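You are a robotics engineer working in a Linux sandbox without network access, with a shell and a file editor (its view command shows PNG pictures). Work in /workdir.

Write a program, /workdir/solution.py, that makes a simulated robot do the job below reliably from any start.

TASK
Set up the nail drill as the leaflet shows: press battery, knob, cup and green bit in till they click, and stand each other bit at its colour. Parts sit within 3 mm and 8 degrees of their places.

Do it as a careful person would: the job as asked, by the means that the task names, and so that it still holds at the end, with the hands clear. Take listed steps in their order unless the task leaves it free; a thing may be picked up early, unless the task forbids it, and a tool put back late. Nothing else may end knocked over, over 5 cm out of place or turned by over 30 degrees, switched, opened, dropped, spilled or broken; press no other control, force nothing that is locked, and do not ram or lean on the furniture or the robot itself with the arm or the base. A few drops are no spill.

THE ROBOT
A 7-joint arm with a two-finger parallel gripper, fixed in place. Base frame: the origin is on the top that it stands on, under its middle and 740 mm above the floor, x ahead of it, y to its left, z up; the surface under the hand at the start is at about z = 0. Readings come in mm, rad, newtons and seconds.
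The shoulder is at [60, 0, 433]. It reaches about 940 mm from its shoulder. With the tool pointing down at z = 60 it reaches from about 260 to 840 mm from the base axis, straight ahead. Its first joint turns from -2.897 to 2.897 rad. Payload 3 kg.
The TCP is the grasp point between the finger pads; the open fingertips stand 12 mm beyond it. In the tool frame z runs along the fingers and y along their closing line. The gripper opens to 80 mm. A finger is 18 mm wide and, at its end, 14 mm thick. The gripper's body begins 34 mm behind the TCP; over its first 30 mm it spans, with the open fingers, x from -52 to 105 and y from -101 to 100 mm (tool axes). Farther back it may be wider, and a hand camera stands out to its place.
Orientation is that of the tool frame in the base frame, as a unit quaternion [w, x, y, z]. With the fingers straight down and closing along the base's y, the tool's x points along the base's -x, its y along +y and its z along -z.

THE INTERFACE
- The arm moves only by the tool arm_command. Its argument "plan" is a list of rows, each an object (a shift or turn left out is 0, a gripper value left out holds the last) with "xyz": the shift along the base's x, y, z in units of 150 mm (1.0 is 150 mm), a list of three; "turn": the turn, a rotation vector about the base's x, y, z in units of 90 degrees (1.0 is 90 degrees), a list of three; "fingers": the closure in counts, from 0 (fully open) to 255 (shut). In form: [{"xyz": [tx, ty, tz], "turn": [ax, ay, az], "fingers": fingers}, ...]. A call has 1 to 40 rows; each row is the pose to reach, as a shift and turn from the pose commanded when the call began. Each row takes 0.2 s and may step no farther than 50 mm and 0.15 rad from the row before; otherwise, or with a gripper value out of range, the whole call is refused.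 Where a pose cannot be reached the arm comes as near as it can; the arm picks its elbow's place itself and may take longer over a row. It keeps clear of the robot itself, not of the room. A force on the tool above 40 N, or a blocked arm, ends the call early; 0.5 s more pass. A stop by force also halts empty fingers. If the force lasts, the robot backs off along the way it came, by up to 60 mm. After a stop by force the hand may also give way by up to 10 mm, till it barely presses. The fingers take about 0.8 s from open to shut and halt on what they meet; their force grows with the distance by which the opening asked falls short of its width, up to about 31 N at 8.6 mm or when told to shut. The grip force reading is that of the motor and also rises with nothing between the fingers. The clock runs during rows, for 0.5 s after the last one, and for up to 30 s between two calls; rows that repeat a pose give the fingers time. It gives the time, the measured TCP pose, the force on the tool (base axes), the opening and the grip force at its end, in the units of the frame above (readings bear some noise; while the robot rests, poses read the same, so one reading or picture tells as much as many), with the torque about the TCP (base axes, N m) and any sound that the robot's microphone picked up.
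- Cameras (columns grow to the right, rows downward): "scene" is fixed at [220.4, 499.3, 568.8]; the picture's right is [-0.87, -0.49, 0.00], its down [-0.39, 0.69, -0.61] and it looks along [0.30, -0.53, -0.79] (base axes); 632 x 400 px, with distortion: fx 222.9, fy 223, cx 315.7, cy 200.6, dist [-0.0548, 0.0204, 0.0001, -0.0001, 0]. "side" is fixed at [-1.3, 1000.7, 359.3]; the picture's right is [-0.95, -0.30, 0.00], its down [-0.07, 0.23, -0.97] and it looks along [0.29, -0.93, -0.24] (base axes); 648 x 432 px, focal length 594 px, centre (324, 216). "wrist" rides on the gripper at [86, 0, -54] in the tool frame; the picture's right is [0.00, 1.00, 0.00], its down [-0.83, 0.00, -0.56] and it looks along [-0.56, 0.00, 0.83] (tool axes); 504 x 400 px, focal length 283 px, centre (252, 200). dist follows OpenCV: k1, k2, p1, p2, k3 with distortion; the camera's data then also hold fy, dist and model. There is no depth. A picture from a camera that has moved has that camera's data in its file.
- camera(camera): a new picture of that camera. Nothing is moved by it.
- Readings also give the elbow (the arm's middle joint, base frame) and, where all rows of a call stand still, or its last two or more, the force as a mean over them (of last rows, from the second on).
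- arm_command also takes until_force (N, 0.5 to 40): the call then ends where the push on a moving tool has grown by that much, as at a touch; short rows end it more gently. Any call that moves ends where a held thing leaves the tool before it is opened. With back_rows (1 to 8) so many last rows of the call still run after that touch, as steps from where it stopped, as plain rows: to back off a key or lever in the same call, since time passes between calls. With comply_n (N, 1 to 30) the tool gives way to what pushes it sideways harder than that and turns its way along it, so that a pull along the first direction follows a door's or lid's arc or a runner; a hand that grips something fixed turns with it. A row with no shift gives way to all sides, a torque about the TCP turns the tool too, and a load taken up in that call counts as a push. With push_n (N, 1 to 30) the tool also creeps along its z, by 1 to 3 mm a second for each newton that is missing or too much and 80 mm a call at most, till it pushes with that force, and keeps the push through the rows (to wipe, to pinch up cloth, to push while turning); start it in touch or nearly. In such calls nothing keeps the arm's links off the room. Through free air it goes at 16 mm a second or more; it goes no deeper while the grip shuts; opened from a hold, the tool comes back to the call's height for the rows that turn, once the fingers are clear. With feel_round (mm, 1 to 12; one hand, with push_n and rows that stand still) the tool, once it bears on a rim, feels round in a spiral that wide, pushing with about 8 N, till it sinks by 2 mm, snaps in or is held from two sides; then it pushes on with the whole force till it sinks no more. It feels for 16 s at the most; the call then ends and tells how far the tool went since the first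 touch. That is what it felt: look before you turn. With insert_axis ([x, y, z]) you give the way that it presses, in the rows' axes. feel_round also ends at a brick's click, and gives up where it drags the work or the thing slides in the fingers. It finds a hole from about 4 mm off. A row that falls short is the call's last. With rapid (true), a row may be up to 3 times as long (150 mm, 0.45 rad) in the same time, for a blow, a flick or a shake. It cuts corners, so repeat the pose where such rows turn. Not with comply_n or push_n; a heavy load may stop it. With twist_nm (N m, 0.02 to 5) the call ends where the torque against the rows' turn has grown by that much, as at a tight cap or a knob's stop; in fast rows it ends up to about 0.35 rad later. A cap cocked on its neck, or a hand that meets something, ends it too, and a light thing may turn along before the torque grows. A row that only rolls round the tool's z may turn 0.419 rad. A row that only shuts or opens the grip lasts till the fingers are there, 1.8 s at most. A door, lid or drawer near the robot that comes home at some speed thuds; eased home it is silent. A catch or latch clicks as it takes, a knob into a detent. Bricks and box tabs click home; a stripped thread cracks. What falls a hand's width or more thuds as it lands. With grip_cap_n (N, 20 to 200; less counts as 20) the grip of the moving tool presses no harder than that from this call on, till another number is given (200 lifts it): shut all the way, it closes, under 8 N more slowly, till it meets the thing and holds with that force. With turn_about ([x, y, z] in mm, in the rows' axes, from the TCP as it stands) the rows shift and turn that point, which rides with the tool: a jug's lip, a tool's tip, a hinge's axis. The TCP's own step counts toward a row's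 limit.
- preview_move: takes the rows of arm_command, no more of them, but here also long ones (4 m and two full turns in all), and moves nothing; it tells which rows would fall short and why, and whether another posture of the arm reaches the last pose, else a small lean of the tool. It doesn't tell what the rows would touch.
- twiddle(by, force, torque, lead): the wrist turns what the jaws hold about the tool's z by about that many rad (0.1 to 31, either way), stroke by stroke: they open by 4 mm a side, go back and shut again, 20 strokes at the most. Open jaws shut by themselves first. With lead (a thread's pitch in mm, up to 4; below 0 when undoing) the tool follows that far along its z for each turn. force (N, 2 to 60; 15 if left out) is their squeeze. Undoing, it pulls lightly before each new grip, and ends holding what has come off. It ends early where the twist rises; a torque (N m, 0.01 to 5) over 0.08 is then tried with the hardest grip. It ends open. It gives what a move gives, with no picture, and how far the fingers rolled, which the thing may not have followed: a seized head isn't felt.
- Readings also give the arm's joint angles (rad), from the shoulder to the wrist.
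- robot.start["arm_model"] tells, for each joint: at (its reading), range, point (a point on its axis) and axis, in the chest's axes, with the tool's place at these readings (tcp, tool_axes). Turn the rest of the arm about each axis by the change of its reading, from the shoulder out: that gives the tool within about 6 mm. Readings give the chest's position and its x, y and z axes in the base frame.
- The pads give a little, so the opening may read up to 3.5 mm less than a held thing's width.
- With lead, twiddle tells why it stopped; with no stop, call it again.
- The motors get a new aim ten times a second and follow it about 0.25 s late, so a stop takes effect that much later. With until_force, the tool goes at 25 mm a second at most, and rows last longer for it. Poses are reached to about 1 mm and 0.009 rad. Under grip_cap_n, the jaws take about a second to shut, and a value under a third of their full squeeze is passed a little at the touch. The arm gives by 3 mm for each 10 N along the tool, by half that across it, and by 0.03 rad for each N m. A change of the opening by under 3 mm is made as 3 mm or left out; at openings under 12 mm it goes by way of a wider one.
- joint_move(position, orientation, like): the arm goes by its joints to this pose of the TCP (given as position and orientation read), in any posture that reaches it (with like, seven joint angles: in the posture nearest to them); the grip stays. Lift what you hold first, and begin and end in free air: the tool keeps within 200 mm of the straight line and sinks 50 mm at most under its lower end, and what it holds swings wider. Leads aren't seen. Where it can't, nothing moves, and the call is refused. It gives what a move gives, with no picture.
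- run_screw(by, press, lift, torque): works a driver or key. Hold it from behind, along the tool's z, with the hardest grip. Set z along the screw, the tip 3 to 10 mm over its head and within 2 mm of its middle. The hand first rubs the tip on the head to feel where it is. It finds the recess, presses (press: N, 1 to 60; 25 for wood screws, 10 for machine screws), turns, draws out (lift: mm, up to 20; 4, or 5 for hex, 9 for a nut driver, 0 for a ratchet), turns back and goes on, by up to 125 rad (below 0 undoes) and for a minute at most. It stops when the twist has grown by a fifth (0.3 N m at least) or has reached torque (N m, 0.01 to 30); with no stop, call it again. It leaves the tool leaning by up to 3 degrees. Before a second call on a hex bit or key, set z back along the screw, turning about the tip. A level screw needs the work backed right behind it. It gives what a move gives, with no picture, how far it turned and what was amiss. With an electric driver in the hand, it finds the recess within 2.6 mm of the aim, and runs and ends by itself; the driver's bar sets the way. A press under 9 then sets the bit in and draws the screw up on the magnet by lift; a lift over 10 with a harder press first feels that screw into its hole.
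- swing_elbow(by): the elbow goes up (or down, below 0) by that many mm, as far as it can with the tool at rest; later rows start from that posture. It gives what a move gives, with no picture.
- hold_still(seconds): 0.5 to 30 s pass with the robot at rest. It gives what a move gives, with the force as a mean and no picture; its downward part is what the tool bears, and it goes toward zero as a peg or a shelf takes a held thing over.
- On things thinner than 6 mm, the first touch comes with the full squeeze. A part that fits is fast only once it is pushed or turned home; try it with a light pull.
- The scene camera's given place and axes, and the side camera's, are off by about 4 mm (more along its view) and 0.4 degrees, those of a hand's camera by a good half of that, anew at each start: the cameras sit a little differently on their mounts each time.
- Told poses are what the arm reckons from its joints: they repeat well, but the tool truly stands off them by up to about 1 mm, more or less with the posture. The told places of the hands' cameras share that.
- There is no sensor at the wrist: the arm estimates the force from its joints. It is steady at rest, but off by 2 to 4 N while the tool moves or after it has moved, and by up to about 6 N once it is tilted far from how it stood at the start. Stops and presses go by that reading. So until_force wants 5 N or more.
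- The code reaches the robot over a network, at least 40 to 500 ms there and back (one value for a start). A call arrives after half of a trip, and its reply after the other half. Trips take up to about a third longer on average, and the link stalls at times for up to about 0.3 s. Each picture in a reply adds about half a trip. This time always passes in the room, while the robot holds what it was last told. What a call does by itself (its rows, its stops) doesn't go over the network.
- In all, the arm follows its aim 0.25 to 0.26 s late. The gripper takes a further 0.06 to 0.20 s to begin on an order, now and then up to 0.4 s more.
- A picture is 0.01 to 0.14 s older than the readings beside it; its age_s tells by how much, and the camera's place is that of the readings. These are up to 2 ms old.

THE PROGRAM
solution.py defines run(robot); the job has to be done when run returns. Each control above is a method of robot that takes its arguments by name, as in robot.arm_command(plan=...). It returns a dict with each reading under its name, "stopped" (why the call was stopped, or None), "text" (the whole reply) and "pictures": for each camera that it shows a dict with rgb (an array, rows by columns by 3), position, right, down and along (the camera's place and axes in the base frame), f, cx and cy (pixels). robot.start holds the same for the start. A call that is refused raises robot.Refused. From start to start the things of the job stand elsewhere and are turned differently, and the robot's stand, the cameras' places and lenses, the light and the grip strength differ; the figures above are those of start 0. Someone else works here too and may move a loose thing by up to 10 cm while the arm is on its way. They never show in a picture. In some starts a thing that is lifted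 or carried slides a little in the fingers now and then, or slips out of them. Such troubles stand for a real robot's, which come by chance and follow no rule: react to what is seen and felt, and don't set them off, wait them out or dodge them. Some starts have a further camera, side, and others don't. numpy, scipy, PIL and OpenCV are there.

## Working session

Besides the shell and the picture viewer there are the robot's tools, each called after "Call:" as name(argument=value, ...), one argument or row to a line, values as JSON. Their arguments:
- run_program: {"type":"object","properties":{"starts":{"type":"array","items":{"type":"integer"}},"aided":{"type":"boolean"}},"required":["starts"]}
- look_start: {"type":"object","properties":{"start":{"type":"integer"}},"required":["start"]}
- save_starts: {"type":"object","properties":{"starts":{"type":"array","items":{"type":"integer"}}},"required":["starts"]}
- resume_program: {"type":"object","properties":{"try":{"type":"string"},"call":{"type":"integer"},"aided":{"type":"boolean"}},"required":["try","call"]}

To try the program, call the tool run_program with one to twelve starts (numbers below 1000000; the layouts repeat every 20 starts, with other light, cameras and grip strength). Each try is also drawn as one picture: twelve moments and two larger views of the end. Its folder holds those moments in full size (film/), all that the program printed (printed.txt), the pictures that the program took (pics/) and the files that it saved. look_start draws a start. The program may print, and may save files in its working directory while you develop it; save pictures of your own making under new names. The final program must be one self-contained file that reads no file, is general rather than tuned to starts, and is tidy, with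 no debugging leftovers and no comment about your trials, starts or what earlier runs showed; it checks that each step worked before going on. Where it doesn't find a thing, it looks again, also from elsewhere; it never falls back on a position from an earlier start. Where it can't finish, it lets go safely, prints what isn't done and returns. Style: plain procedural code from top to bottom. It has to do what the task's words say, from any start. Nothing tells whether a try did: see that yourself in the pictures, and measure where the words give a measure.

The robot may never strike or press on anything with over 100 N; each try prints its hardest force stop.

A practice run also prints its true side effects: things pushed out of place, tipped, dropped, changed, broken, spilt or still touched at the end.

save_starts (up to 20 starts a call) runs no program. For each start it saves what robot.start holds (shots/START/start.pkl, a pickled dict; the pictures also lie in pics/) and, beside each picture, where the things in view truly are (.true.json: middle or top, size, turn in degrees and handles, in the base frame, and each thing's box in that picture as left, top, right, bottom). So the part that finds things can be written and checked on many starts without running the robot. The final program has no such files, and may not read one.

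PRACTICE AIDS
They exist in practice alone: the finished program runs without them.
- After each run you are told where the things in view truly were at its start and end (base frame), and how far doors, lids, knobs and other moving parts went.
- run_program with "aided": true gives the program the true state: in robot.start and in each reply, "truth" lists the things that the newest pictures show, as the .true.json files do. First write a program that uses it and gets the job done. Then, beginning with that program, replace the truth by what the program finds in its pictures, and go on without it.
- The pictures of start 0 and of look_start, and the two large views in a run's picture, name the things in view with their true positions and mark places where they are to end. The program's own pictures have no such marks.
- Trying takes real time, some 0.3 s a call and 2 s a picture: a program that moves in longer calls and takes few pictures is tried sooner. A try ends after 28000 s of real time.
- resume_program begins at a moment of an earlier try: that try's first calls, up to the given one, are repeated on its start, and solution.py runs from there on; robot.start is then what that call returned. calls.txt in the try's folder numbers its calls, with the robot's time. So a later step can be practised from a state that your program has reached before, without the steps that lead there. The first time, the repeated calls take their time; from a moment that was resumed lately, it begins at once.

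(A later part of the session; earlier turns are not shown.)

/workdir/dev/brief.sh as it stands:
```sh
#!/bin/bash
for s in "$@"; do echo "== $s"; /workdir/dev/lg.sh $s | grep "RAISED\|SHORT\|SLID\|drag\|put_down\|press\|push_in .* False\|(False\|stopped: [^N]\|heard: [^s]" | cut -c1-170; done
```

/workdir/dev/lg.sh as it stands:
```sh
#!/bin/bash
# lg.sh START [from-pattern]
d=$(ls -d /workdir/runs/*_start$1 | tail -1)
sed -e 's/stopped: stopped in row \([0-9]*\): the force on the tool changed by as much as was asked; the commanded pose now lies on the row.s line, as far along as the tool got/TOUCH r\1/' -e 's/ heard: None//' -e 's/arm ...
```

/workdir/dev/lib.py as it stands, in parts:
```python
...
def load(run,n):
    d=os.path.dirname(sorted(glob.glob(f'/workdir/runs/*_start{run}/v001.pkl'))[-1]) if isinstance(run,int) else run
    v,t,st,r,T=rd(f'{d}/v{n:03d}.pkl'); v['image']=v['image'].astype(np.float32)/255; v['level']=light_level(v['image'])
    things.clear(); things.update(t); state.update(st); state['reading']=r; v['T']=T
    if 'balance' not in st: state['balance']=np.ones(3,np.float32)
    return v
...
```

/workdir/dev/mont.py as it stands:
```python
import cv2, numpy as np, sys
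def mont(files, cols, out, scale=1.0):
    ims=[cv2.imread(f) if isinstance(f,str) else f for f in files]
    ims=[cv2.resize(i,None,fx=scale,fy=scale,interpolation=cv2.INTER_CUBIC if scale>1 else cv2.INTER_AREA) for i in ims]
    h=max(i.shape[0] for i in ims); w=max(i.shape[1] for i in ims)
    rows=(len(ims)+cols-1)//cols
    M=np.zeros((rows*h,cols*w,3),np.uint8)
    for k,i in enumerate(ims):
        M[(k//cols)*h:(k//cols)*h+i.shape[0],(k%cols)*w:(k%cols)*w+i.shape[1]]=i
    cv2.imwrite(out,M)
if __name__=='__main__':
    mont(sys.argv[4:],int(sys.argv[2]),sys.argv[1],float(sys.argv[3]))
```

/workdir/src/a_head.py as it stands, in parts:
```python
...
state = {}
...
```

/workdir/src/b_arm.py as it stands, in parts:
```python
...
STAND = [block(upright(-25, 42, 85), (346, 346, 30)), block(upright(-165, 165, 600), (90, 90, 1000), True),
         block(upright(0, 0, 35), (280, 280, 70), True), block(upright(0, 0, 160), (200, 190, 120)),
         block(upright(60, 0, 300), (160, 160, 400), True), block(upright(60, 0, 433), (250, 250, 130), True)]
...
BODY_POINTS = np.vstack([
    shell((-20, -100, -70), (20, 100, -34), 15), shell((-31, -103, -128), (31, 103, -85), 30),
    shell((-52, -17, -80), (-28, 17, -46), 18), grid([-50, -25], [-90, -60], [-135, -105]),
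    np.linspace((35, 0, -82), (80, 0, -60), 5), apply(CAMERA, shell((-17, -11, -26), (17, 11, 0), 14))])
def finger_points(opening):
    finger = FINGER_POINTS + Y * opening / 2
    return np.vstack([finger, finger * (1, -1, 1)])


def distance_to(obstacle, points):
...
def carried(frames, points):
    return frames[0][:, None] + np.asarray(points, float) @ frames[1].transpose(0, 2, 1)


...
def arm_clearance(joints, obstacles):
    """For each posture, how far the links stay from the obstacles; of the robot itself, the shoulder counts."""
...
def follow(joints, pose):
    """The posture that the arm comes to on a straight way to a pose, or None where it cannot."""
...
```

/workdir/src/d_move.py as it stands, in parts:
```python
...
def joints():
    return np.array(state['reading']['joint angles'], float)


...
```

View /workdir/out/a.png

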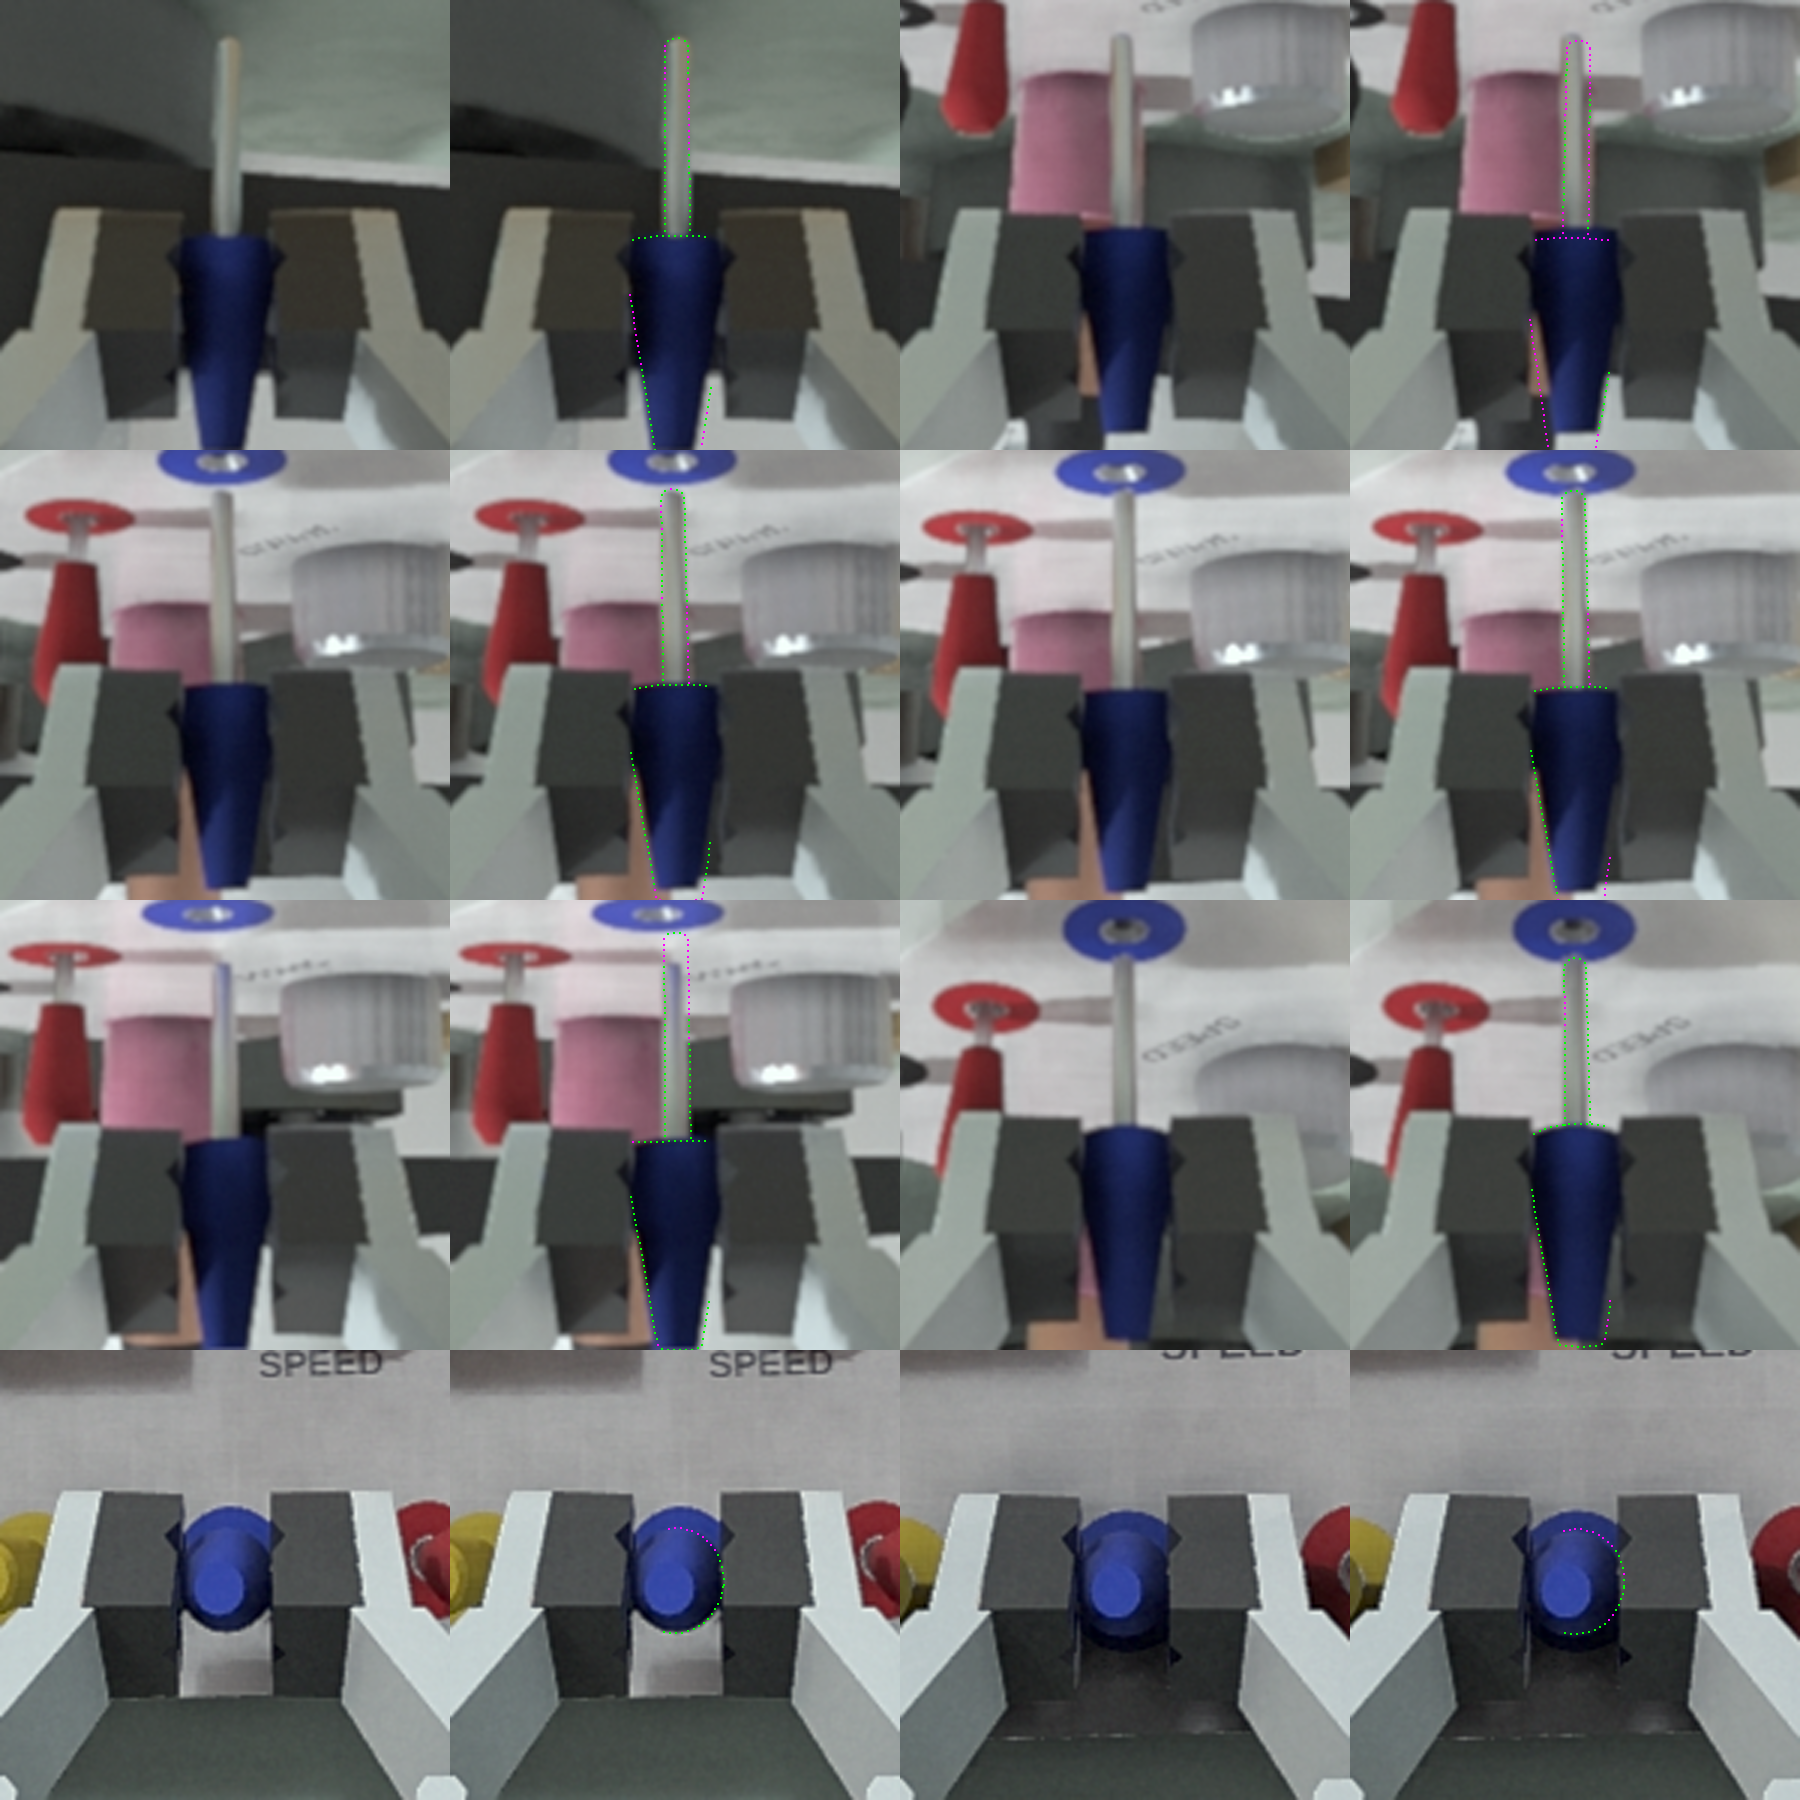

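```bash
cd /workdir; grep -n "^469\|^ *469\|^470\|^557" -A1 runs/029_start284/calls.txt | cut -c1-600; grep SHORT runs/029_start284/log.txt | head -3; cat dev/t26.py; cat > dev/t31.py <<'E'
from lib import *
v=load(284,96)
def P(p,q): w,x,y,z=q; return np.array(p,float),Rotation.from_quat([x,y,z,w]).as_matrix()
print(state['reading'].keys())
for p,q,q0 in (([181.6,-48.2,47.5],[-0.38,0.12,0.916,0.049],joints()),([184.6,-45.7,49.4],[-0.384,0.002,0.923,-0.003],None)):
    if q0 is None: load(284,109); q0=joints()
    pose=P(p,q); j=follow(q0,pose); print(j)
    ps=(pose[0][None],pose[1][None])
    for i,b in enumerate(STAND):
        F=carried(ps,finger_points(26))[0]; B=carried(ps,BODY_POINTS)[0]
        print(i,'finger',distance_to(b,F).min().round(1),'body',distance_to(b,B).min().round(1),BODY_POINTS[distance_to(b,B).argmin()], 'arm',arm_clearance(j[None],[b]).round(1))
E
python dev/t31.py
```

```text
469:469 884.5 s joint_move
470:470 886.5 s joint_move
471-471 888.5 s joint_move
--
557:557 1017.7 s arm_command
558-558 1020.6 s arm_command
871s    SHORT [ 2.8 -0.3  3. ] call 469 time_s: 873.3 position: [181.6, -48.2, 47.5] orientation: [-0.38, 0.12, 0.916, 0.049] force: [0.7, 0.4, 1.8] torque: [-0.22, 0.06, 0.07] finger_gap: 24.8 finger_force: 0.0 joint angles: [-0.672, 0.621
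873s    SHORT [ 2.9 -0.3  3.1] call 470 time_s: 874.6 position: [181.7, -48.2, 47.6] orientation: [-0.38, 0.12, 0.916, 0.049] force: [0.7, 0.3, 1.8] mean force: [0.7, 0.35, 1.82] torque: [-0.22, 0.08, 0.05] finger_gap: 24.8 finger_force: 0.
875s    SHORT [ 2.4 -0.7  2.6] call 471 time_s: 877.5 position: [218.5, -58.5, 85.3] orientation: [-0.38, 0.12, 0.916, 0.049] force: [-1.0, 1.8, 0.7] torque: [-0.27, 0.04, 0.17] finger_gap: 24.8 finger_force: 0.0 joint angles: [-0.737, 0.46
exec(open('/workdir/dev/lib.py').read())
# per held picture: base fit and alternative fits (several variants), with true and with falsified grasps
part=int(sys.argv[1]); out=[]
def alts(name,hand,view,g,variant):
    pivot=apply(inverse(g),PAD); res=[]
    for slide,swivel in grid([0,-4,4,-9,9],[0,-0.2,0.2,-0.45,0.45]):
        rot=turn(Y*swivel)@g[1]; guess=(PAD-rot@(pivot+Z*slide),rot)
        if variant==0: pose,rows=fit(name,compose(hand,guess),[view],(2,1,2,3,4,3),(9,6,4,2,2),hand[1],pivot)
        else: pose,rows=fit(name,compose(hand,guess),[view],(0.25,1,2,3,4,3),(9,6,4,2,2),hand[1]@frame(rot[:,2],np.cross(Y,rot[:,2])),pivot+Z*slide)
        res.append((compose(inverse(hand),pose),support(rows),rows[:,8],slide,swivel))
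    return res
dirs=sorted(glob.glob('/workdir/runs/018*')+glob.glob('/workdir/runs/02[12]*'))[part::2]
for d in dirs:
    g=None; k=0
    for f in sorted(glob.glob(d+'/v*.pkl')):
        n=int(f[-7:-4]); st=rd(f)[2]
        if not st['held']: g=None; continue
        v=load(d,n); name=state['held']; T=v['T'].get(name)
        if g is None or name!=last: g=state['grasped']; k=0
        last=name; k+=1
        if k>4 or not T: continue
        hand=tool(); pivot=apply(inverse(g),PAD)
        pose,rows=fit(name,compose(hand,g),[v],(0.3,0.6,0.3,2,1,1),axes=hand[1],pivot=pivot)
        rec=dict(d=d[-12:],n=n,k=k,name=name,hand=hand,T=T,g=g,base=(compose(inverse(hand),pose),support(rows),rows[:,8]),a0=alts(name,hand,v,g,0),a1=alts(name,hand,v,g,1))
        out.append(rec)
pickle.dump(out,open(f'/workdir/out/held{part}.pkl','wb'))
dict_keys(['stopped', 'text', 'time_s', 'position', 'orientation', 'force', 'torque', 'finger_gap', 'finger_force', 'joint angles', 'elbow', "joints allow a turn about the tool's z of", 'chest position', 'chest axes', 'truth'])
[-0.67  0.62  0.17  2.81 -0.52  0.56  0.32]
0 finger 26.0 body 21.3 [ 20.   -85.71 -34.  ] arm [40.]
1 finger 344.9 body 325.1 [ 95.1   17.   -47.82] arm [40.]
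2 finger 33.5 body 59.9 [ 20.   0. -34.] arm [40.]
3 finger 81.3 body 45.0 [ 95.1  -17.   -47.82] arm [40.]
4 finger 63.2 body 16.6 [ 95.1   17.   -47.82] arm [40.]
5 finger 293.6 body 193.8 [109.7  -17.   -69.34] arm [40.]
[-1.    0.72  0.46  2.76 -1.    0.81  0.58]
0 finger 31.3 body 46.5 [ 20.   -85.71 -34.  ] arm [40.]
1 finger 341.0 body 325.7 [ 95.1   17.   -47.82] arm [40.]
2 finger 30.8 body 57.4 [ 20.    42.86 -34.  ] arm [40.]
3 finger 87.3 body 51.5 [ 95.1  -17.   -47.82] arm [40.]
4 finger 58.6 body 15.7 [ 95.1   17.   -47.82] arm [40.]
5 finger 291.6 body 191.8 [109.7  -17.   -69.34] arm [40.]
```

```bash
cd /workdir; grep -c SHORT runs/*/log.txt | grep -v ":0"; grep -h SHORT runs/0[12]*/log.txt | grep -v "029_start284" | cut -c1-200 | head -40; dev/brief.sh 281 285 288 294 296 315
```

```text
runs/022_start260/log.txt:1
runs/022_start271/log.txt:2
runs/022_start275/log.txt:2
runs/022_start276/log.txt:1
runs/029_start280/log.txt:1
runs/029_start281/log.txt:1
runs/029_start284/log.txt:16
runs/029_start288/log.txt:1
runs/029_start294/log.txt:1
runs/029_start296/log.txt:1
runs/029_start315/log.txt:1
381s    SHORT [-0.  -0.7  3.3] call 206 time_s: 382.1 position: [320.9, 145.8, 62.8] orientation: [0.004, 1.0, -0.007, -0.003] force: [-0.3, -3.1, 2.2] torque: [-0.14, 0.17, 0.27] finger_gap: 28.3 fin
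308s    SHORT [ 0.3 -0.3  3. ] call 148 time_s: 309.2 position: [472.8, -1.3, 80.7] orientation: [-0.006, -0.335, 0.942, -0.004] force: [2.4, 2.4, 4.0] torque: [0.0, 0.1, -0.05] finger_gap: 20.7 finge
315s    SHORT [ 0.3 -0.1  3. ] call 155 time_s: 316.3 position: [472.8, -1.1, 73.7] orientation: [-0.006, -0.335, 0.942, -0.004] force: [0.6, 2.5, 6.1] torque: [-0.03, -0.08, -0.01] finger_gap: 20.7 f
232s    SHORT [-0.3 -0.5  3. ] call 117 time_s: 233.0 position: [259.1, 162.5, 73.4] orientation: [-0.005, -0.077, 0.997, 0.0] force: [-1.4, 1.2, 6.7] torque: [-0.05, -0.07, 0.07] finger_gap: 20.6 fin
237s    SHORT [-0.3 -0.4  3. ] call 122 time_s: 238.1 position: [259.1, 162.6, 68.4] orientation: [-0.005, -0.077, 0.997, -0.001] force: [-1.7, 0.8, 6.3] torque: [-0.05, -0.05, 0.0] finger_gap: 20.6 f
357s    SHORT [ 0.3 -0.2  3.1] call 178 time_s: 357.5 position: [312.5, 67.2, 67.9] orientation: [-0.001, 0.15, 0.989, 0.001] force: [1.5, -1.4, 4.2] torque: [-0.05, -0.39, -0.02] finger_gap: 20.8 fin
1021s    SHORT [0.1 0.7 3. ] call 640 time_s: 1022.2 position: [358.4, 193.2, 75.3] orientation: [0.033, 0.958, 0.24, -0.151] force: [-1.5, 3.3, 2.3] torque: [0.09, 0.05, 0.29] finger_gap: 10.6 finger
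382s    SHORT [-1.1  3.1  1.1] call 198 time_s: 388.8 position: [661.6, 206.0, 483.0] orientation: [0.372, 0.096, 0.906, 0.176] force: [-1.9, 3.3, 1.2] torque: [-0.15, 0.11, -0.27] finger_gap: 28.9 fi
871s    SHORT [ 2.8 -0.3  3. ] call 469 time_s: 873.3 position: [181.6, -48.2, 47.5] orientation: [-0.38, 0.12, 0.916, 0.049] force: [0.7, 0.4, 1.8] torque: [-0.22, 0.06, 0.07] finger_gap: 24.8 finger
873s    SHORT [ 2.9 -0.3  3.1] call 470 time_s: 874.6 position: [181.7, -48.2, 47.6] orientation: [-0.38, 0.12, 0.916, 0.049] force: [0.7, 0.3, 1.8] mean force: [0.7, 0.35, 1.82] torque: [-0.22, 0.08,
875s    SHORT [ 2.4 -0.7  2.6] call 471 time_s: 877.5 position: [218.5, -58.5, 85.3] orientation: [-0.38, 0.12, 0.916, 0.049] force: [-1.0, 1.8, 0.7] torque: [-0.27, 0.04, 0.17] finger_gap: 24.8 finge
878s    SHORT [ 2.5 -0.7  2.5] call 472 time_s: 881.5 position: [218.6, -58.5, 85.2] orientation: [-0.38, 0.12, 0.916, 0.049] force: [-1.0, 1.9, 0.7] mean force: [-0.95, 1.83, 0.71] torque: [-0.27, 0.
985s    SHORT [ 2.7 -1.1  2.6] call 548 time_s: 987.0 position: [181.6, -49.0, 47.1] orientation: [-0.38, 0.119, 0.916, 0.047] force: [1.9, 1.2, 0.4] torque: [-0.2, 0.12, 0.01] finger_gap: 26.9 finger
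987s    SHORT [ 2.7 -1.1  2.6] call 549 time_s: 988.3 position: [181.6, -49.0, 47.1] orientation: [-0.38, 0.119, 0.916, 0.047] force: [1.9, 1.2, 0.4] mean force: [1.9, 1.17, 0.37] torque: [-0.19, 0.12
988s    SHORT [ 2.4 -0.6  2.7] call 550 time_s: 991.3 position: [218.5, -58.4, 85.4] orientation: [-0.38, 0.12, 0.916, 0.047] force: [-0.7, 2.1, -1.1] torque: [-0.25, 0.06, 0.08] finger_gap: 26.9 fing
991s    SHORT [ 2.6 -0.6  2.6] call 551 time_s: 994.0 position: [218.7, -58.4, 85.3] orientation: [-0.38, 0.119, 0.916, 0.047] force: [-0.7, 2.1, -1.1] mean force: [-0.69, 2.09, -1.11] torque: [-0.26,
1001s    SHORT [5.1 0.1 4.9] call 557 time_s: 1002.9 position: [184.6, -45.7, 49.4] orientation: [-0.384, 0.002, 0.923, -0.003] force: [0.5, 1.1, -0.1] torque: [-0.18, 0.01, 0.23] finger_gap: 26.9 fin
1003s    SHORT [ 5.1 -0.   5. ] call 558 time_s: 1004.3 position: [184.6, -45.8, 49.5] orientation: [-0.384, 0.002, 0.923, -0.003] force: [0.5, 1.1, 0.0] mean force: [0.52, 1.13, -0.03] torque: [-0.19
1004s    SHORT [4.3 0.2 4.5] call 559 time_s: 1007.2 position: [221.9, -45.9, 87.1] orientation: [-0.384, 0.002, 0.923, -0.003] force: [-1.8, 1.7, 0.3] torque: [-0.25, -0.14, 0.18] finger_gap: 26.9 fi
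1007s    SHORT [4.3 0.2 4.4] call 560 time_s: 1010.5 position: [221.9, -45.9, 87.0] orientation: [-0.384, 0.002, 0.923, -0.003] force: [-1.8, 1.7, 0.4] mean force: [-1.73, 1.75, 0.41] torque: [-0.23, 
1014s    SHORT [ 4.7 -0.4  5.1] call 565 time_s: 1016.4 position: [184.1, -46.3, 49.6] orientation: [-0.384, 0.002, 0.923, -0.003] force: [1.1, 1.2, -0.1] torque: [-0.25, 0.01, 0.08] finger_gap: 26.9 
1016s    SHORT [ 4.7 -0.3  5.1] call 566 time_s: 1017.7 position: [184.1, -46.2, 49.6] orientation: [-0.384, 0.002, 0.923, -0.003] force: [1.0, 1.2, -0.1] mean force: [1.06, 1.25, -0.09] torque: [-0.2
1018s    SHORT [ 4.4 -0.1  5.1] call 567 time_s: 1020.6 position: [222.0, -46.2, 87.7] orientation: [-0.384, 0.002, 0.923, -0.003] force: [-0.8, 0.3, -0.1] torque: [-0.08, -0.02, 0.03] finger_gap: 26.
1021s    SHORT [ 4.4 -0.1  5. ] call 568 time_s: 1023.7 position: [222.0, -46.2, 87.6] orientation: [-0.384, 0.002, 0.923, -0.003] force: [-0.7, 0.2, -0.1] mean force: [-0.73, 0.24, -0.09] torque: [-0
574s    SHORT [0.  0.1 3.1] call 304 time_s: 574.8 position: [298.5, 219.2, 69.3] orientation: [0.009, 0.828, -0.56, 0.017] force: [-0.1, -1.9, 5.7] torque: [0.28, 0.18, -0.02] finger_gap: 28.8 finger
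715s    SHORT [0.4 0.2 3.1] call 316 time_s: 716.3 position: [441.8, -41.1, 66.6] orientation: [-0.004, 0.208, 0.978, 0.002] force: [-2.5, 0.6, 5.9] torque: [0.06, -0.07, 0.0] finger_gap: 20.8 finger_
562s    SHORT [0.  0.2 3.2] call 292 time_s: 562.9 position: [205.4, 98.8, 70.5] orientation: [0.006, 0.992, 0.114, -0.055] force: [2.4, -0.8, 5.1] torque: [-0.21, 0.18, -0.15] finger_gap: 28.7 finger
672s    SHORT [0.8 0.6 2.9] call 348 time_s: 672.6 position: [369.6, 180.2, 127.4] orientation: [0.022, 0.967, 0.245, -0.067] force: [0.9, 1.1, 5.2] torque: [-0.01, 0.16, 0.1] finger_gap: 17.0 finger_
== 281
257s SLID from grasped grip@[-2.4 0. 8.3] tip@[-33.3 -0. -3.3]
294s put_down v35 c130 cpu8 
382s SHORT [-1.1 3.1 1.1] call 198 time_s: 388.8 position: [661.6, 206.0, 483.0] orientation: [0.372, 0.096, 0.906, 0.176] force: [-1.9, 3.3, 1.2] torque: [-0.15, 0.11, -
570s pick green RAISED Failed('the green is not where it was') v 69 call 320
721s push_in blue v91 c416 False left [0.5 0.1 18.2] F [-2.0, -0.3, 13.2] 
727s push_in blue v92 c422 False left [-0. 0. 17.5] F [-2.1, 0.4, 8.9] 
733s push_in blue v93 c428 False left [0.5 0. 18.1] F [-1.0, -0.2, 8.8] 
739s push_in blue v94 c434 False left [0. -0.1 17.6] F [-0.5, 0.1, 9.6] 
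745s push_in blue v95 c440 False left [0.1 -0.3 18.2] F [0.6, -1.1, 9.6] 
790s pick black RAISED Failed('the black is not where it was') v 99 call 476
850s refine red RAISED Failed('the red is not where it was') v 107 call 508
852s pick red RAISED Failed('the red is not where it was') v 107 call 510
929s push_in yellow v121 c561 False left [0.4 0.2 15.4] F [-3.2, 0.0, 10.7] 
== 285
446s put_down v51 c245 cpu7 
== 288
120s inspect knob v19 c59 cpu6 (False, array([222.9, 344.7, 29.6]))
180s inspect knob v21 c74 cpu24 (False, array([-110.1, -263.7, 16.8]))
396s put_down v39 c172 cpu9 
574s SHORT [0. 0.1 3.1] call 304 time_s: 574.8 position: [298.5, 219.2, 69.3] orientation: [0.009, 0.828, -0.56, 0.017] force: [-0.1, -1.9, 5.7] torque: [0.28, 0.18, -0.0
737s SLID from grasped grip@[-6.5 0. 7.3] tip@[6.9 0. 40.2]
== 294
308s put_down v35 c134 cpu7 
384s put_down v41 c166 cpu8 
448s put_down v47 c192 cpu4 
518s put_down v53 c222 cpu4 
581s put_down v59 c249 cpu4 
629s pick black RAISED Failed('the black is not where it was') v 60 call 260
629s prepare black RAISED Failed('the black is not where it was') v 60 call 260
715s SHORT [0.4 0.2 3.1] call 316 time_s: 716.3 position: [441.8, -41.1, 66.6] orientation: [-0.004, 0.208, 0.978, 0.002] force: [-2.5, 0.6, 5.9] torque: [0.06, -0.07, 0.
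1136s put_down v123 c573 cpu6 
1199s put_down v129 c600 cpu4 
1268s put_down v135 c628 cpu4 
1316s push_in blue v142 c659 False left [0.8 0.3 17.8] F [-0.8, -1.5, 11.2] 
== 296
345s put_down v36 c155 cpu9 
399s push_in battery v43 c186 False left [-0. -0.1 23.4] F [0.7, -1.0, 7.3] 
562s SHORT [0. 0.2 3.2] call 292 time_s: 562.9 position: [205.4, 98.8, 70.5] orientation: [0.006, 0.992, 0.114, -0.055] force: [2.4, -0.8, 5.1] torque: [-0.21, 0.18, -0.1
767s SLID from grasped grip@[-3.4 0. 8.1] tip@[16.7 -0. 37.3]
924s SLID from grasped grip@[0.3 0. 3.9] tip@[-16.3 0. 32.5]
== 315
240s inspect black v30 c108 cpu7 (False, array([397.6, 192.9, 35.4]))
493s put_down v54 c245 cpu6 
517s call 260 stopped: stopped in row 7: the held thing left the tool; the commanded pose is now the measured one F [1.7, -0.5, -0.1] at [175.4, 556.1, 53.5] gap 0.0
519s pick cup RAISED Failed('the cup slipped out of the fingers') v 57 call 260
672s SHORT [0.8 0.6 2.9] call 348 time_s: 672.6 position: [369.6, 180.2, 127.4] orientation: [0.022, 0.967, 0.245, -0.067] force: [0.9, 1.1, 5.2] torque: [-0.01, 0.16, 0.
812s push_in black v97 c434 False left [0.8 -0.1 18.1] F [-0.2, 0.6, 9.7] 
935s pick blue RAISED Failed('the blue did not come away') v 112 call 517
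976s inspect blue v120 c541 cpu6 (False, array([197.5, -62.4, -0.6]))
1000s inspect blue v124 c553 cpu10 (False, array([196.3, -60.2, 3.2]))
1012s inspect blue v126 c559 cpu5 (False, array([192.9, -51.2, 2.6]))
1029s pick yellow RAISED Failed('the yellow is not where it was') v 127 call 566
1072s inspect blue v135 c588 cpu5 (False, array([200.8, -53.1, 5.9]))
1084s inspect blue v137 c594 cpu5 (False, array([195.8, -55.7, -0.2]))
1096s inspect blue v139 c600 cpu4 (False, array([212.9, -55.8, 57.8]))
1199s inspect blue v158 c662 cpu4 (False, array([192.1, -56.6, -1.6]))
1215s inspect blue v160 c670 cpu6 (False, array([192.1, -56.4, -2.1]))
1228s inspect blue v162 c676 cpu6 (False, array([175.3, -46.7, 16.7]))
1275s inspect blue v170 c700 cpu6 (False, array([192.5, -58.2, -1.6]))
1289s inspect blue v172 c707 cpu6 (False, array([196.6, -58.9, 0.1]))
1302s inspect blue v174 c714 cpu5 (False, array([202.9, -50.1, 4.4]))
1343s inspect blue v182 c736 cpu6 (False, array([194.2, -54.8, 0.6]))
1357s inspect blue v184 c743 cpu6 (False, array([192.4, -56.3, -0.3]))
1365s inspect blue v186 c747 (False, array([192.3, -56.6, -0.9]))
1406s inspect blue v194 c767 cpu5 (False, array([195.6, -60.2, -0.2]))
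1419s inspect blue v196 c773 cpu5 (False, array([193.6, -62. , -2.7]))
1431s inspect blue v198 c779 (False, array([197.4, -61.9, -2.8]))
1453s inspect blue v200 c788 cpu6 (False, array([303.9, 144.2, 54.8]))
```

```bash
cd /workdir; dev/lg.sh 281 | grep -v "plan_pick.*False\|REFUSED" | awk '/plan_pick green/{f=1} f' | head -130
```

```text
541s plan_pick green v68 c309 cpu7 cost 3.0 slant 30 skew -0 at [154.3 -191.4 43.9] open 24 q [-1.7 0.4 0.5 2.8 -0.5 0.6 -2.8] goal [311.4 -28.9 137.2]
541s prepare green v68 c309 cpu7 
570s pick green RAISED Failed('the green is not where it was') v 69 call 320
586s survey v74 c333 [50, 15, -20, -55, -90]
604s inspect green v76 c341 cpu6 (True, 'err [-0.8 -0.2 -0. ] tilt 0:6')
604s take_stock v76 c341 cpu10 
604s plan_pick green v76 c341 cpu6 cost 3.2 slant 30 skew 0 at [151.5 -199.7 43.9] open 24 q [-1.2 0.4 0.1 2.8 -0.4 0.6 -3.1] goal [311.4 -28.9 137.2]
604s prepare green v76 c341 cpu6 
623s refine green v77 c348 [152.5 -196.2 4.2] err [0. -0. -0.4] tilt 5:6
625s refine green v78 c350 [152.5 -196.3 4.5] err [0.2 -0.3 -0.1] tilt 6:6
627s refine green v79 c352 [152.2 -195.8 4.3] err [-0. 0.1 -0.3] tilt 6:6
634s grasped grip@[0.1 0. 4.9] tip@[17.2 0. 36.5]
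634s measure_hold v80 c357 grip@[0.3 -0.2 5.3] tip@[17.5 0.1 36.9] slant 28.6 side -0.5 gap 8.8 err [0.3 -0.1 -0.7] tilt 2:0
634s pick green v80 c357 
640s refine handpiece v81 c360 [311.1 -28.8 43.2] err [-0.4 0.2 -2. ] tilt 1:0
640s measure_hold v81 c360 grip@[0.3 0. 5.3] tip@[17.8 0.3 36.7] slant 29.1 side -0.4 gap 8.8 err [0.4 -0.7 -0.7] tilt 1:2
643s refine handpiece v82 c362 [310.8 -28.7 43.4] err [-0.5 0.3 -1.7] tilt 0:0
643s measure_hold v82 c362 grip@[0.1 -0.1 5. ] tip@[17.5 0.1 36.5] slant 28.9 side -0.3 gap 8.8 err [0.7 -0.8 -0.1] tilt 0:2
644s refine handpiece v83 c364 [310.6 -28.7 43.5] err [-0.4 0.3 -1.6] tilt 0:0
644s measure_hold v83 c364 grip@[0.2 -0. 5.1] tip@[17.4 0.3 36.7] slant 28.6 side -0.5 gap 8.8 err [-0. -0.7 -1.3] tilt 0:2
647s call 367 TOUCH r14 F [-0.3, -1.0, 2.3] at [312.7, -30.2, 179.4] gap 8.8
654s call 373 stopped: None heard: snap F [-1.3, -0.4, 14.8] at [313.9, -30.7, 177.6] gap 8.8
655s push_in green v83 c373 True left [1.4 -1. -0.5] F [-1.3, -0.4, 14.8] snap
661s offset_from_seat green v84 c377 -0.1794152496764525 err [-1.5 0.3 -1. ] tilt 0:0
661s place green v84 c377 cpu5 
661s plan_pick blue v84 c377 cost 10.5 slant 53 skew 0 at [506.6 116.8 35.7] open 26 q [-1.2 1.1 0.9 2.5 0.1 -0. 1.2] goal [403.7 -22.8 21.2]
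661s prepare blue v84 c377 
678s refine blue v85 c386 [516.5 151.8 30.3] err [-0.5 0.2 -0.7] tilt 100:101
680s refine blue v86 c388 [516.6 151.8 30.1] err [-0.2 0.2 -1.1] tilt 100:101
682s refine blue v87 c390 [517. 151.8 29.9] err [0. 0.2 -1.4] tilt 100:101
684s call 392 TOUCH r9 F [-1.2, -1.2, 1.6] at [506.9, 118.1, 34.4] gap 26.9
692s grasped grip@[-6.4 0. 10.2] tip@[19.9 0. 30. ]
692s measure_hold v88 c397 grip@[-6.2 -0.2 10.1] tip@[20. 0.3 30.1] slant 52.6 side -0.9 gap 10.5 err [0.7 -0.1 -1.3] tilt 100:101
692s pick blue v88 c397 
709s refine dock v89 c406 [371.9 -43.3 39.2] err [1.9 -0.3 -0.8] tilt 0:0
709s measure_hold v89 c406 grip@[-6.4 -0.6 10.2] tip@[19.9 -0.3 30.2] slant 52.7 side -0.5 gap 10.5 err [-1.3 -0.7 -0.5] tilt 0:1
712s refine dock v90 c408 [372.3 -43.4 39.2] err [2.3 -0.4 -0.8] tilt 0:0
712s measure_hold v90 c408 grip@[-6.5 -0.2 10.1] tip@[19.7 -0.1 30.2] slant 52.4 side -0.2 gap 10.5 err [-1.1 -0.3 -0.7] tilt 0:1
714s refine dock v91 c410 [372.4 -43.4 39.2] err [2.4 -0.4 -0.8] tilt 0:0
714s measure_hold v91 c410 grip@[-6.6 0.1 9.9] tip@[19.5 0.9 30.1] slant 52.2 side -1.3 gap 10.5 err [-1.2 -0.8 -0.7] tilt 1:1
717s call 413 TOUCH r5 F [0.0, -0.2, 2.4] at [418.1, -22.2, 73.5] gap 10.5
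721s push_in blue v91 c416 False left [0.5 0.1 18.2] F [-2.0, -0.3, 13.2] 
722s measure_hold v92 c418 grip@[-6.5 -0.3 9.9] tip@[19.5 -0.3 30.2] slant 52.1 side 0.1 gap 10.5 err [-1.8 -1.1 -0.2] tilt 2:1
724s call 420 TOUCH r5 F [-0.6, 0.5, 2.3] at [415.9, -22.7, 73.0] gap 10.5
727s push_in blue v92 c422 False left [-0. 0. 17.5] F [-2.1, 0.4, 8.9] 
728s measure_hold v93 c424 grip@[-6.6 0.3 9.8] tip@[19.4 1. 30.1] slant 52.0 side -1.3 gap 10.5 err [-1.5 -1.7 -0.6] tilt 1:1
730s call 426 TOUCH r5 F [0.4, -0.2, 2.0] at [420.3, -21.9, 73.3] gap 10.5
733s push_in blue v93 c428 False left [0.5 0. 18.1] F [-1.0, -0.2, 8.8] 
734s measure_hold v94 c430 grip@[-6.2 0. 10.2] tip@[20. -0.2 30.2] slant 52.7 side 0.4 gap 10.5 err [-1.8 -1.1 -0.8] tilt 2:1
736s call 432 TOUCH r4 F [0.5, -0.3, 2.6] at [417.9, -24.4, 73.1] gap 10.5
739s push_in blue v94 c434 False left [0. -0.1 17.6] F [-0.5, 0.1, 9.6] 
740s measure_hold v95 c436 grip@[-6.5 -0.1 10. ] tip@[19.6 -0. 30.2] slant 52.2 side -0.1 gap 10.5 err [-1.4 -0.9 -0.8] tilt 1:1
742s call 438 TOUCH r5 F [1.9, -1.1, 2.4] at [417.8, -20.8, 73.5] gap 10.5
745s push_in blue v95 c440 False left [0.1 -0.3 18.2] F [0.6, -1.1, 9.6] 
746s measure_hold v96 c442 grip@[-6.2 -0. 10.3] tip@[20. 0. 30.2] slant 52.8 side -0.1 gap 10.5 err [-1.6 -1.2 -0.7] tilt 1:1
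748s call 444 TOUCH r5 F [1.6, -1.1, 3.1] at [414.1, -22.9, 71.5] gap 10.5
766s push_in blue v96 c462 True left [0.1 -0.1 -0.3] F [1.3, -0.9, 6.7] 
766s offset_from_seat blue v97 c463 -0.7502352497069538 err [2.1 -0.8 -0.8] tilt 0:1
772s offset_from_seat blue v98 c467 -0.5842276761729472 err [2.1 0.2 -0.8] tilt 0:0
772s place blue v98 c467 cpu11 
772s plan_pick black v98 c467 cpu5 cost 3.0 slant -8 skew 0 at [241.6 -162.3 43.7] open 27 q [-0.8 0.5 0.4 2.6 2.1 -0.3 -2.6] goal [353.4 13.5 21.2]
772s prepare black v98 c467 cpu5 
790s pick black RAISED Failed('the black is not where it was') v 99 call 476
810s survey v104 c491 [50, 15, -20, -55, -90]
832s inspect black v106 c500 cpu6 (True, 'err [-1.4 -0.1 -0.9] tilt 1:0')
832s take_stock v106 c500 cpu12 
832s plan_pick red v106 c500 cost 1.0 slant 7 skew -0 at [298.5 -216.3 49.2] open 24 q [-1.3 0.4 0.3 2.8 -0.8 0.2 -2.4] goal [379.7 -4.7 21.2]
832s prepare red v106 c500 
850s refine red RAISED Failed('the red is not where it was') v 107 call 508
852s pick red RAISED Failed('the red is not where it was') v 107 call 510
868s survey v112 c523 [50, 15, -20, -55, -90]
886s inspect red v114 c531 cpu5 (True, 'err [-0.3 -0.2 -1.1] tilt 3:4')
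886s take_stock v114 c531 cpu11 
886s plan_pick yellow v114 c531 cost 0.6 slant 0 skew 0 at [214.5 -249.4 45.2] open 24 q [-1.5 0.4 0.1 2.8 -1.4 0. -1.1] goal [432.4 -41. 21.2]
886s prepare yellow v114 c531 
895s refine yellow v115 c536 [215. -252.8 3.2] err [-0.4 0.4 -2. ] tilt 2:0
898s refine yellow v116 c538 [214.7 -252.7 3.1] err [-0.5 0.6 -2.1] tilt 2:0
900s refine yellow v117 c540 [214.9 -252.7 3.3] err [-0.6 0.5 -2. ] tilt 2:0
907s grasped grip@[-0. 0. 5.3] tip@[-0.7 0. 42.3]
907s measure_hold v118 c545 grip@[-0.3 0.5 4.7] tip@[-0.1 -0.2 41.7] slant 0.4 side 1.1 gap 8.8 err [-0.9 0.3 -1.5] tilt 1:0
907s pick yellow v118 c545 
918s refine dock v119 c551 [370.2 -43.8 39.7] err [0.2 -0.8 -0.3] tilt 0:0
918s measure_hold v119 c551 grip@[-0.3 0.4 4.7] tip@[-0.1 -0.2 41.7] slant 0.3 side 1.0 gap 8.8 err [-0.9 -0.2 -1.2] tilt 0:1
920s refine dock v120 c553 [370.2 -43.8 39.5] err [0.2 -0.8 -0.5] tilt 0:0
920s measure_hold v120 c553 grip@[-0.1 0.3 5. ] tip@[0.4 -0.5 42. ] slant 0.8 side 1.2 gap 8.8 err [-0.7 -0.4 -1.5] tilt 0:1
922s refine dock v121 c555 [370.2 -43.9 39.4] err [0.2 -0.9 -0.6] tilt 0:0
922s measure_hold v121 c555 grip@[-0.2 0.4 4.9] tip@[0.1 -0.2 41.9] slant 0.5 side 0.9 gap 8.8 err [0. -0.4 -1.3] tilt 1:1
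925s call 558 TOUCH r6 F [-0.8, -0.8, 3.0] at [430.5, -42.3, 79.1] gap 8.8
929s push_in yellow v121 c561 False left [0.4 0.2 15.4] F [-3.2, 0.0, 10.7] 
930s measure_hold v122 c563 grip@[-0.3 0.1 4.8] tip@[-0.3 -0.1 41.8] slant 0.0 side 0.4 gap 8.8 err [0.2 -0.3 -1.2] tilt 1:1
932s call 565 TOUCH r6 F [-1.2, -0.8, 2.4] at [430.4, -41.2, 79.1] gap 8.8
949s push_in yellow v122 c584 True left [0.8 -1.1 -0.8] F [-1.0, -3.2, 7.5] 
949s offset_from_seat yellow v123 c585 -0.5801474838847795 err [0.1 -1. -0.9] tilt 0:0
955s offset_from_seat yellow v124 c589 -0.9390261715202506 err [0.1 -1. -0.9] tilt 0:0
955s place yellow v124 c589 cpu5 
955s plan_pick black v124 c589 cpu4 cost 3.8 slant -0 skew 0 at [235.7 -167.2 43.6] open 27 q [-1. 0.4 -0. 2.8 -2.1 -0. -2.6] goal [351.6 13.2 21.4]
955s prepare black v124 c589 cpu4 
969s refine black v125 c595 [235.8 -167.6 3.9] err [-1. -0.4 -1.1] tilt 1:0
971s refine black v126 c597 [235.6 -167.4 3. ] err [-1.5 -0.4 -2. ] tilt 0:0
973s refine black v127 c599 [236.2 -167.5 3.7] err [-0.9 -0.4 -1.3] tilt 0:0
980s grasped grip@[-0.4 0. 4.7] tip@[-0.1 -0. 40.2]
980s measure_hold v128 c604 grip@[-0.6 -0.1 4.3] tip@[-0.5 0.2 39.8] slant 0.3 side -0.5 gap 11.2 err [-0.1 -0.2 -1.7] tilt 0:0
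980s pick black v128 c604 
1001s refine dock v129 c620 [369.8 -43.3 39.5] err [-0.2 -0.3 -0.5] tilt 0:0
1001s measure_hold v129 c620 grip@[-0.4 0.4 4.7] tip@[-0.3 0.9 40.2] slant 0.2 side -0.7 gap 11.2 err [-0.4 -0.3 -1.2] tilt 0:1
1003s refine dock v130 c622 [369.7 -43.2 39.3] err [-0.3 -0.2 -0.7] tilt 0:0
1003s measure_hold v130 c622 grip@[-0.2 0.7 4.9] tip@[0.3 1.2 40.4] slant 0.8 side -0.8 gap 11.2 err [-0.8 0. -1.5] tilt 1:1
1005s refine dock v131 c624 [369.7 -43.3 39.3] err [-0.3 -0.3 -0.7] tilt 0:0
1005s measure_hold v131 c624 grip@[-0.4 0.3 4.6] tip@[-0.1 0.2 40.1] slant 0.5 side 0.2 gap 11.2 err [-0.5 -0.3 -1.6] tilt 1:1
1007s call 627 TOUCH r5 F [-0.2, -0.7, 1.3] at [350.7, 13.8, 77.8] gap 11.2
1026s push_in black v131 c646 True left [-0.1 0.1 -0.7] F [-1.0, -0.8, 8.9] 
1026s offset_from_seat black v132 c647 -0.20222337544715074 err [-0.8 -0.2 -0.7] tilt 0:0
1032s offset_from_seat black v133 c651 1.0120558465025766 err [-0.8 -0.2 -0.7] tilt 0:0
1032s place black v133 c651 cpu5 
1032s plan_pick red v133 c651 cost 1.2 slant -8 skew 0 at [294.8 -221.4 49.3] open 24 q [-0.6 0.3 -0. 2.8 0.8 0.2 -0.1] goal [377.4 -4.6 21.2]
1032s prepare red v133 c651 
1045s refine red v134 c658 [297. -219.5 4.4] err [-0.2 -0.2 -1.2] tilt 3:4
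1048s refine red v135 c660 [297.4 -219.8 3.4] err [0.1 -0.6 -2.1] tilt 4:4
1050s refine red v136 c662 [297.2 -220. 3.6] err [-0. -0.5 -1.9] tilt 3:4
1057s grasped grip@[-0.2 0. 4.9] tip@[-6.2 -0. 45.5]
1057s measure_hold v137 c667 grip@[0.1 -0.1 5.2] tip@[-5. 0.2 45.9] slant -7.1 side -0.4 gap 8.8 err [-0.7 0. -1.8] tilt 4:4
1057s pick red v137 c667 cpu4 
1064s refine dock v138 c671 [370. -43.3 39.4] err [0. -0.3 -0.6] tilt 0:0
1064s measure_hold v138 c671 grip@[-0.1 0.3 5. ] tip@[-5.4 0.8 45.6] slant -7.4 side -0.7 gap 8.8 err [0.1 -0. -1. ] tilt 0:0
1066s refine dock v139 c673 [370.1 -43.2 39.5] err [0.1 -0.2 -0.5] tilt 0:0
1066s measure_hold v139 c673 grip@[-0.2 0.3 4.9] tip@[-5.2 0.7 45.6] slant -7.0 side -0.5 gap 8.8 err [-0.3 0.2 -1. ] tilt 1:1
1069s refine dock v140 c675 [370. -43.2 39.5] err [-0. -0.2 -0.5] tilt 0:0
1069s measure_hold v140 c675 grip@[-0.1 0.3 5. ] tip@[-5.4 0.5 45.7] slant -7.5 side -0.4 gap 8.8 err [-0.1 -0.8 -1.6] tilt 0:0
1076s push_in red v140 c680 True left [0.1 0.1 -0.9] F [-2.1, -0.4, 10.0] 
1076s offset_from_seat red v141 c681 0.20777096290185426 err [-0.4 -0.5 -0.1] tilt 0:0
```

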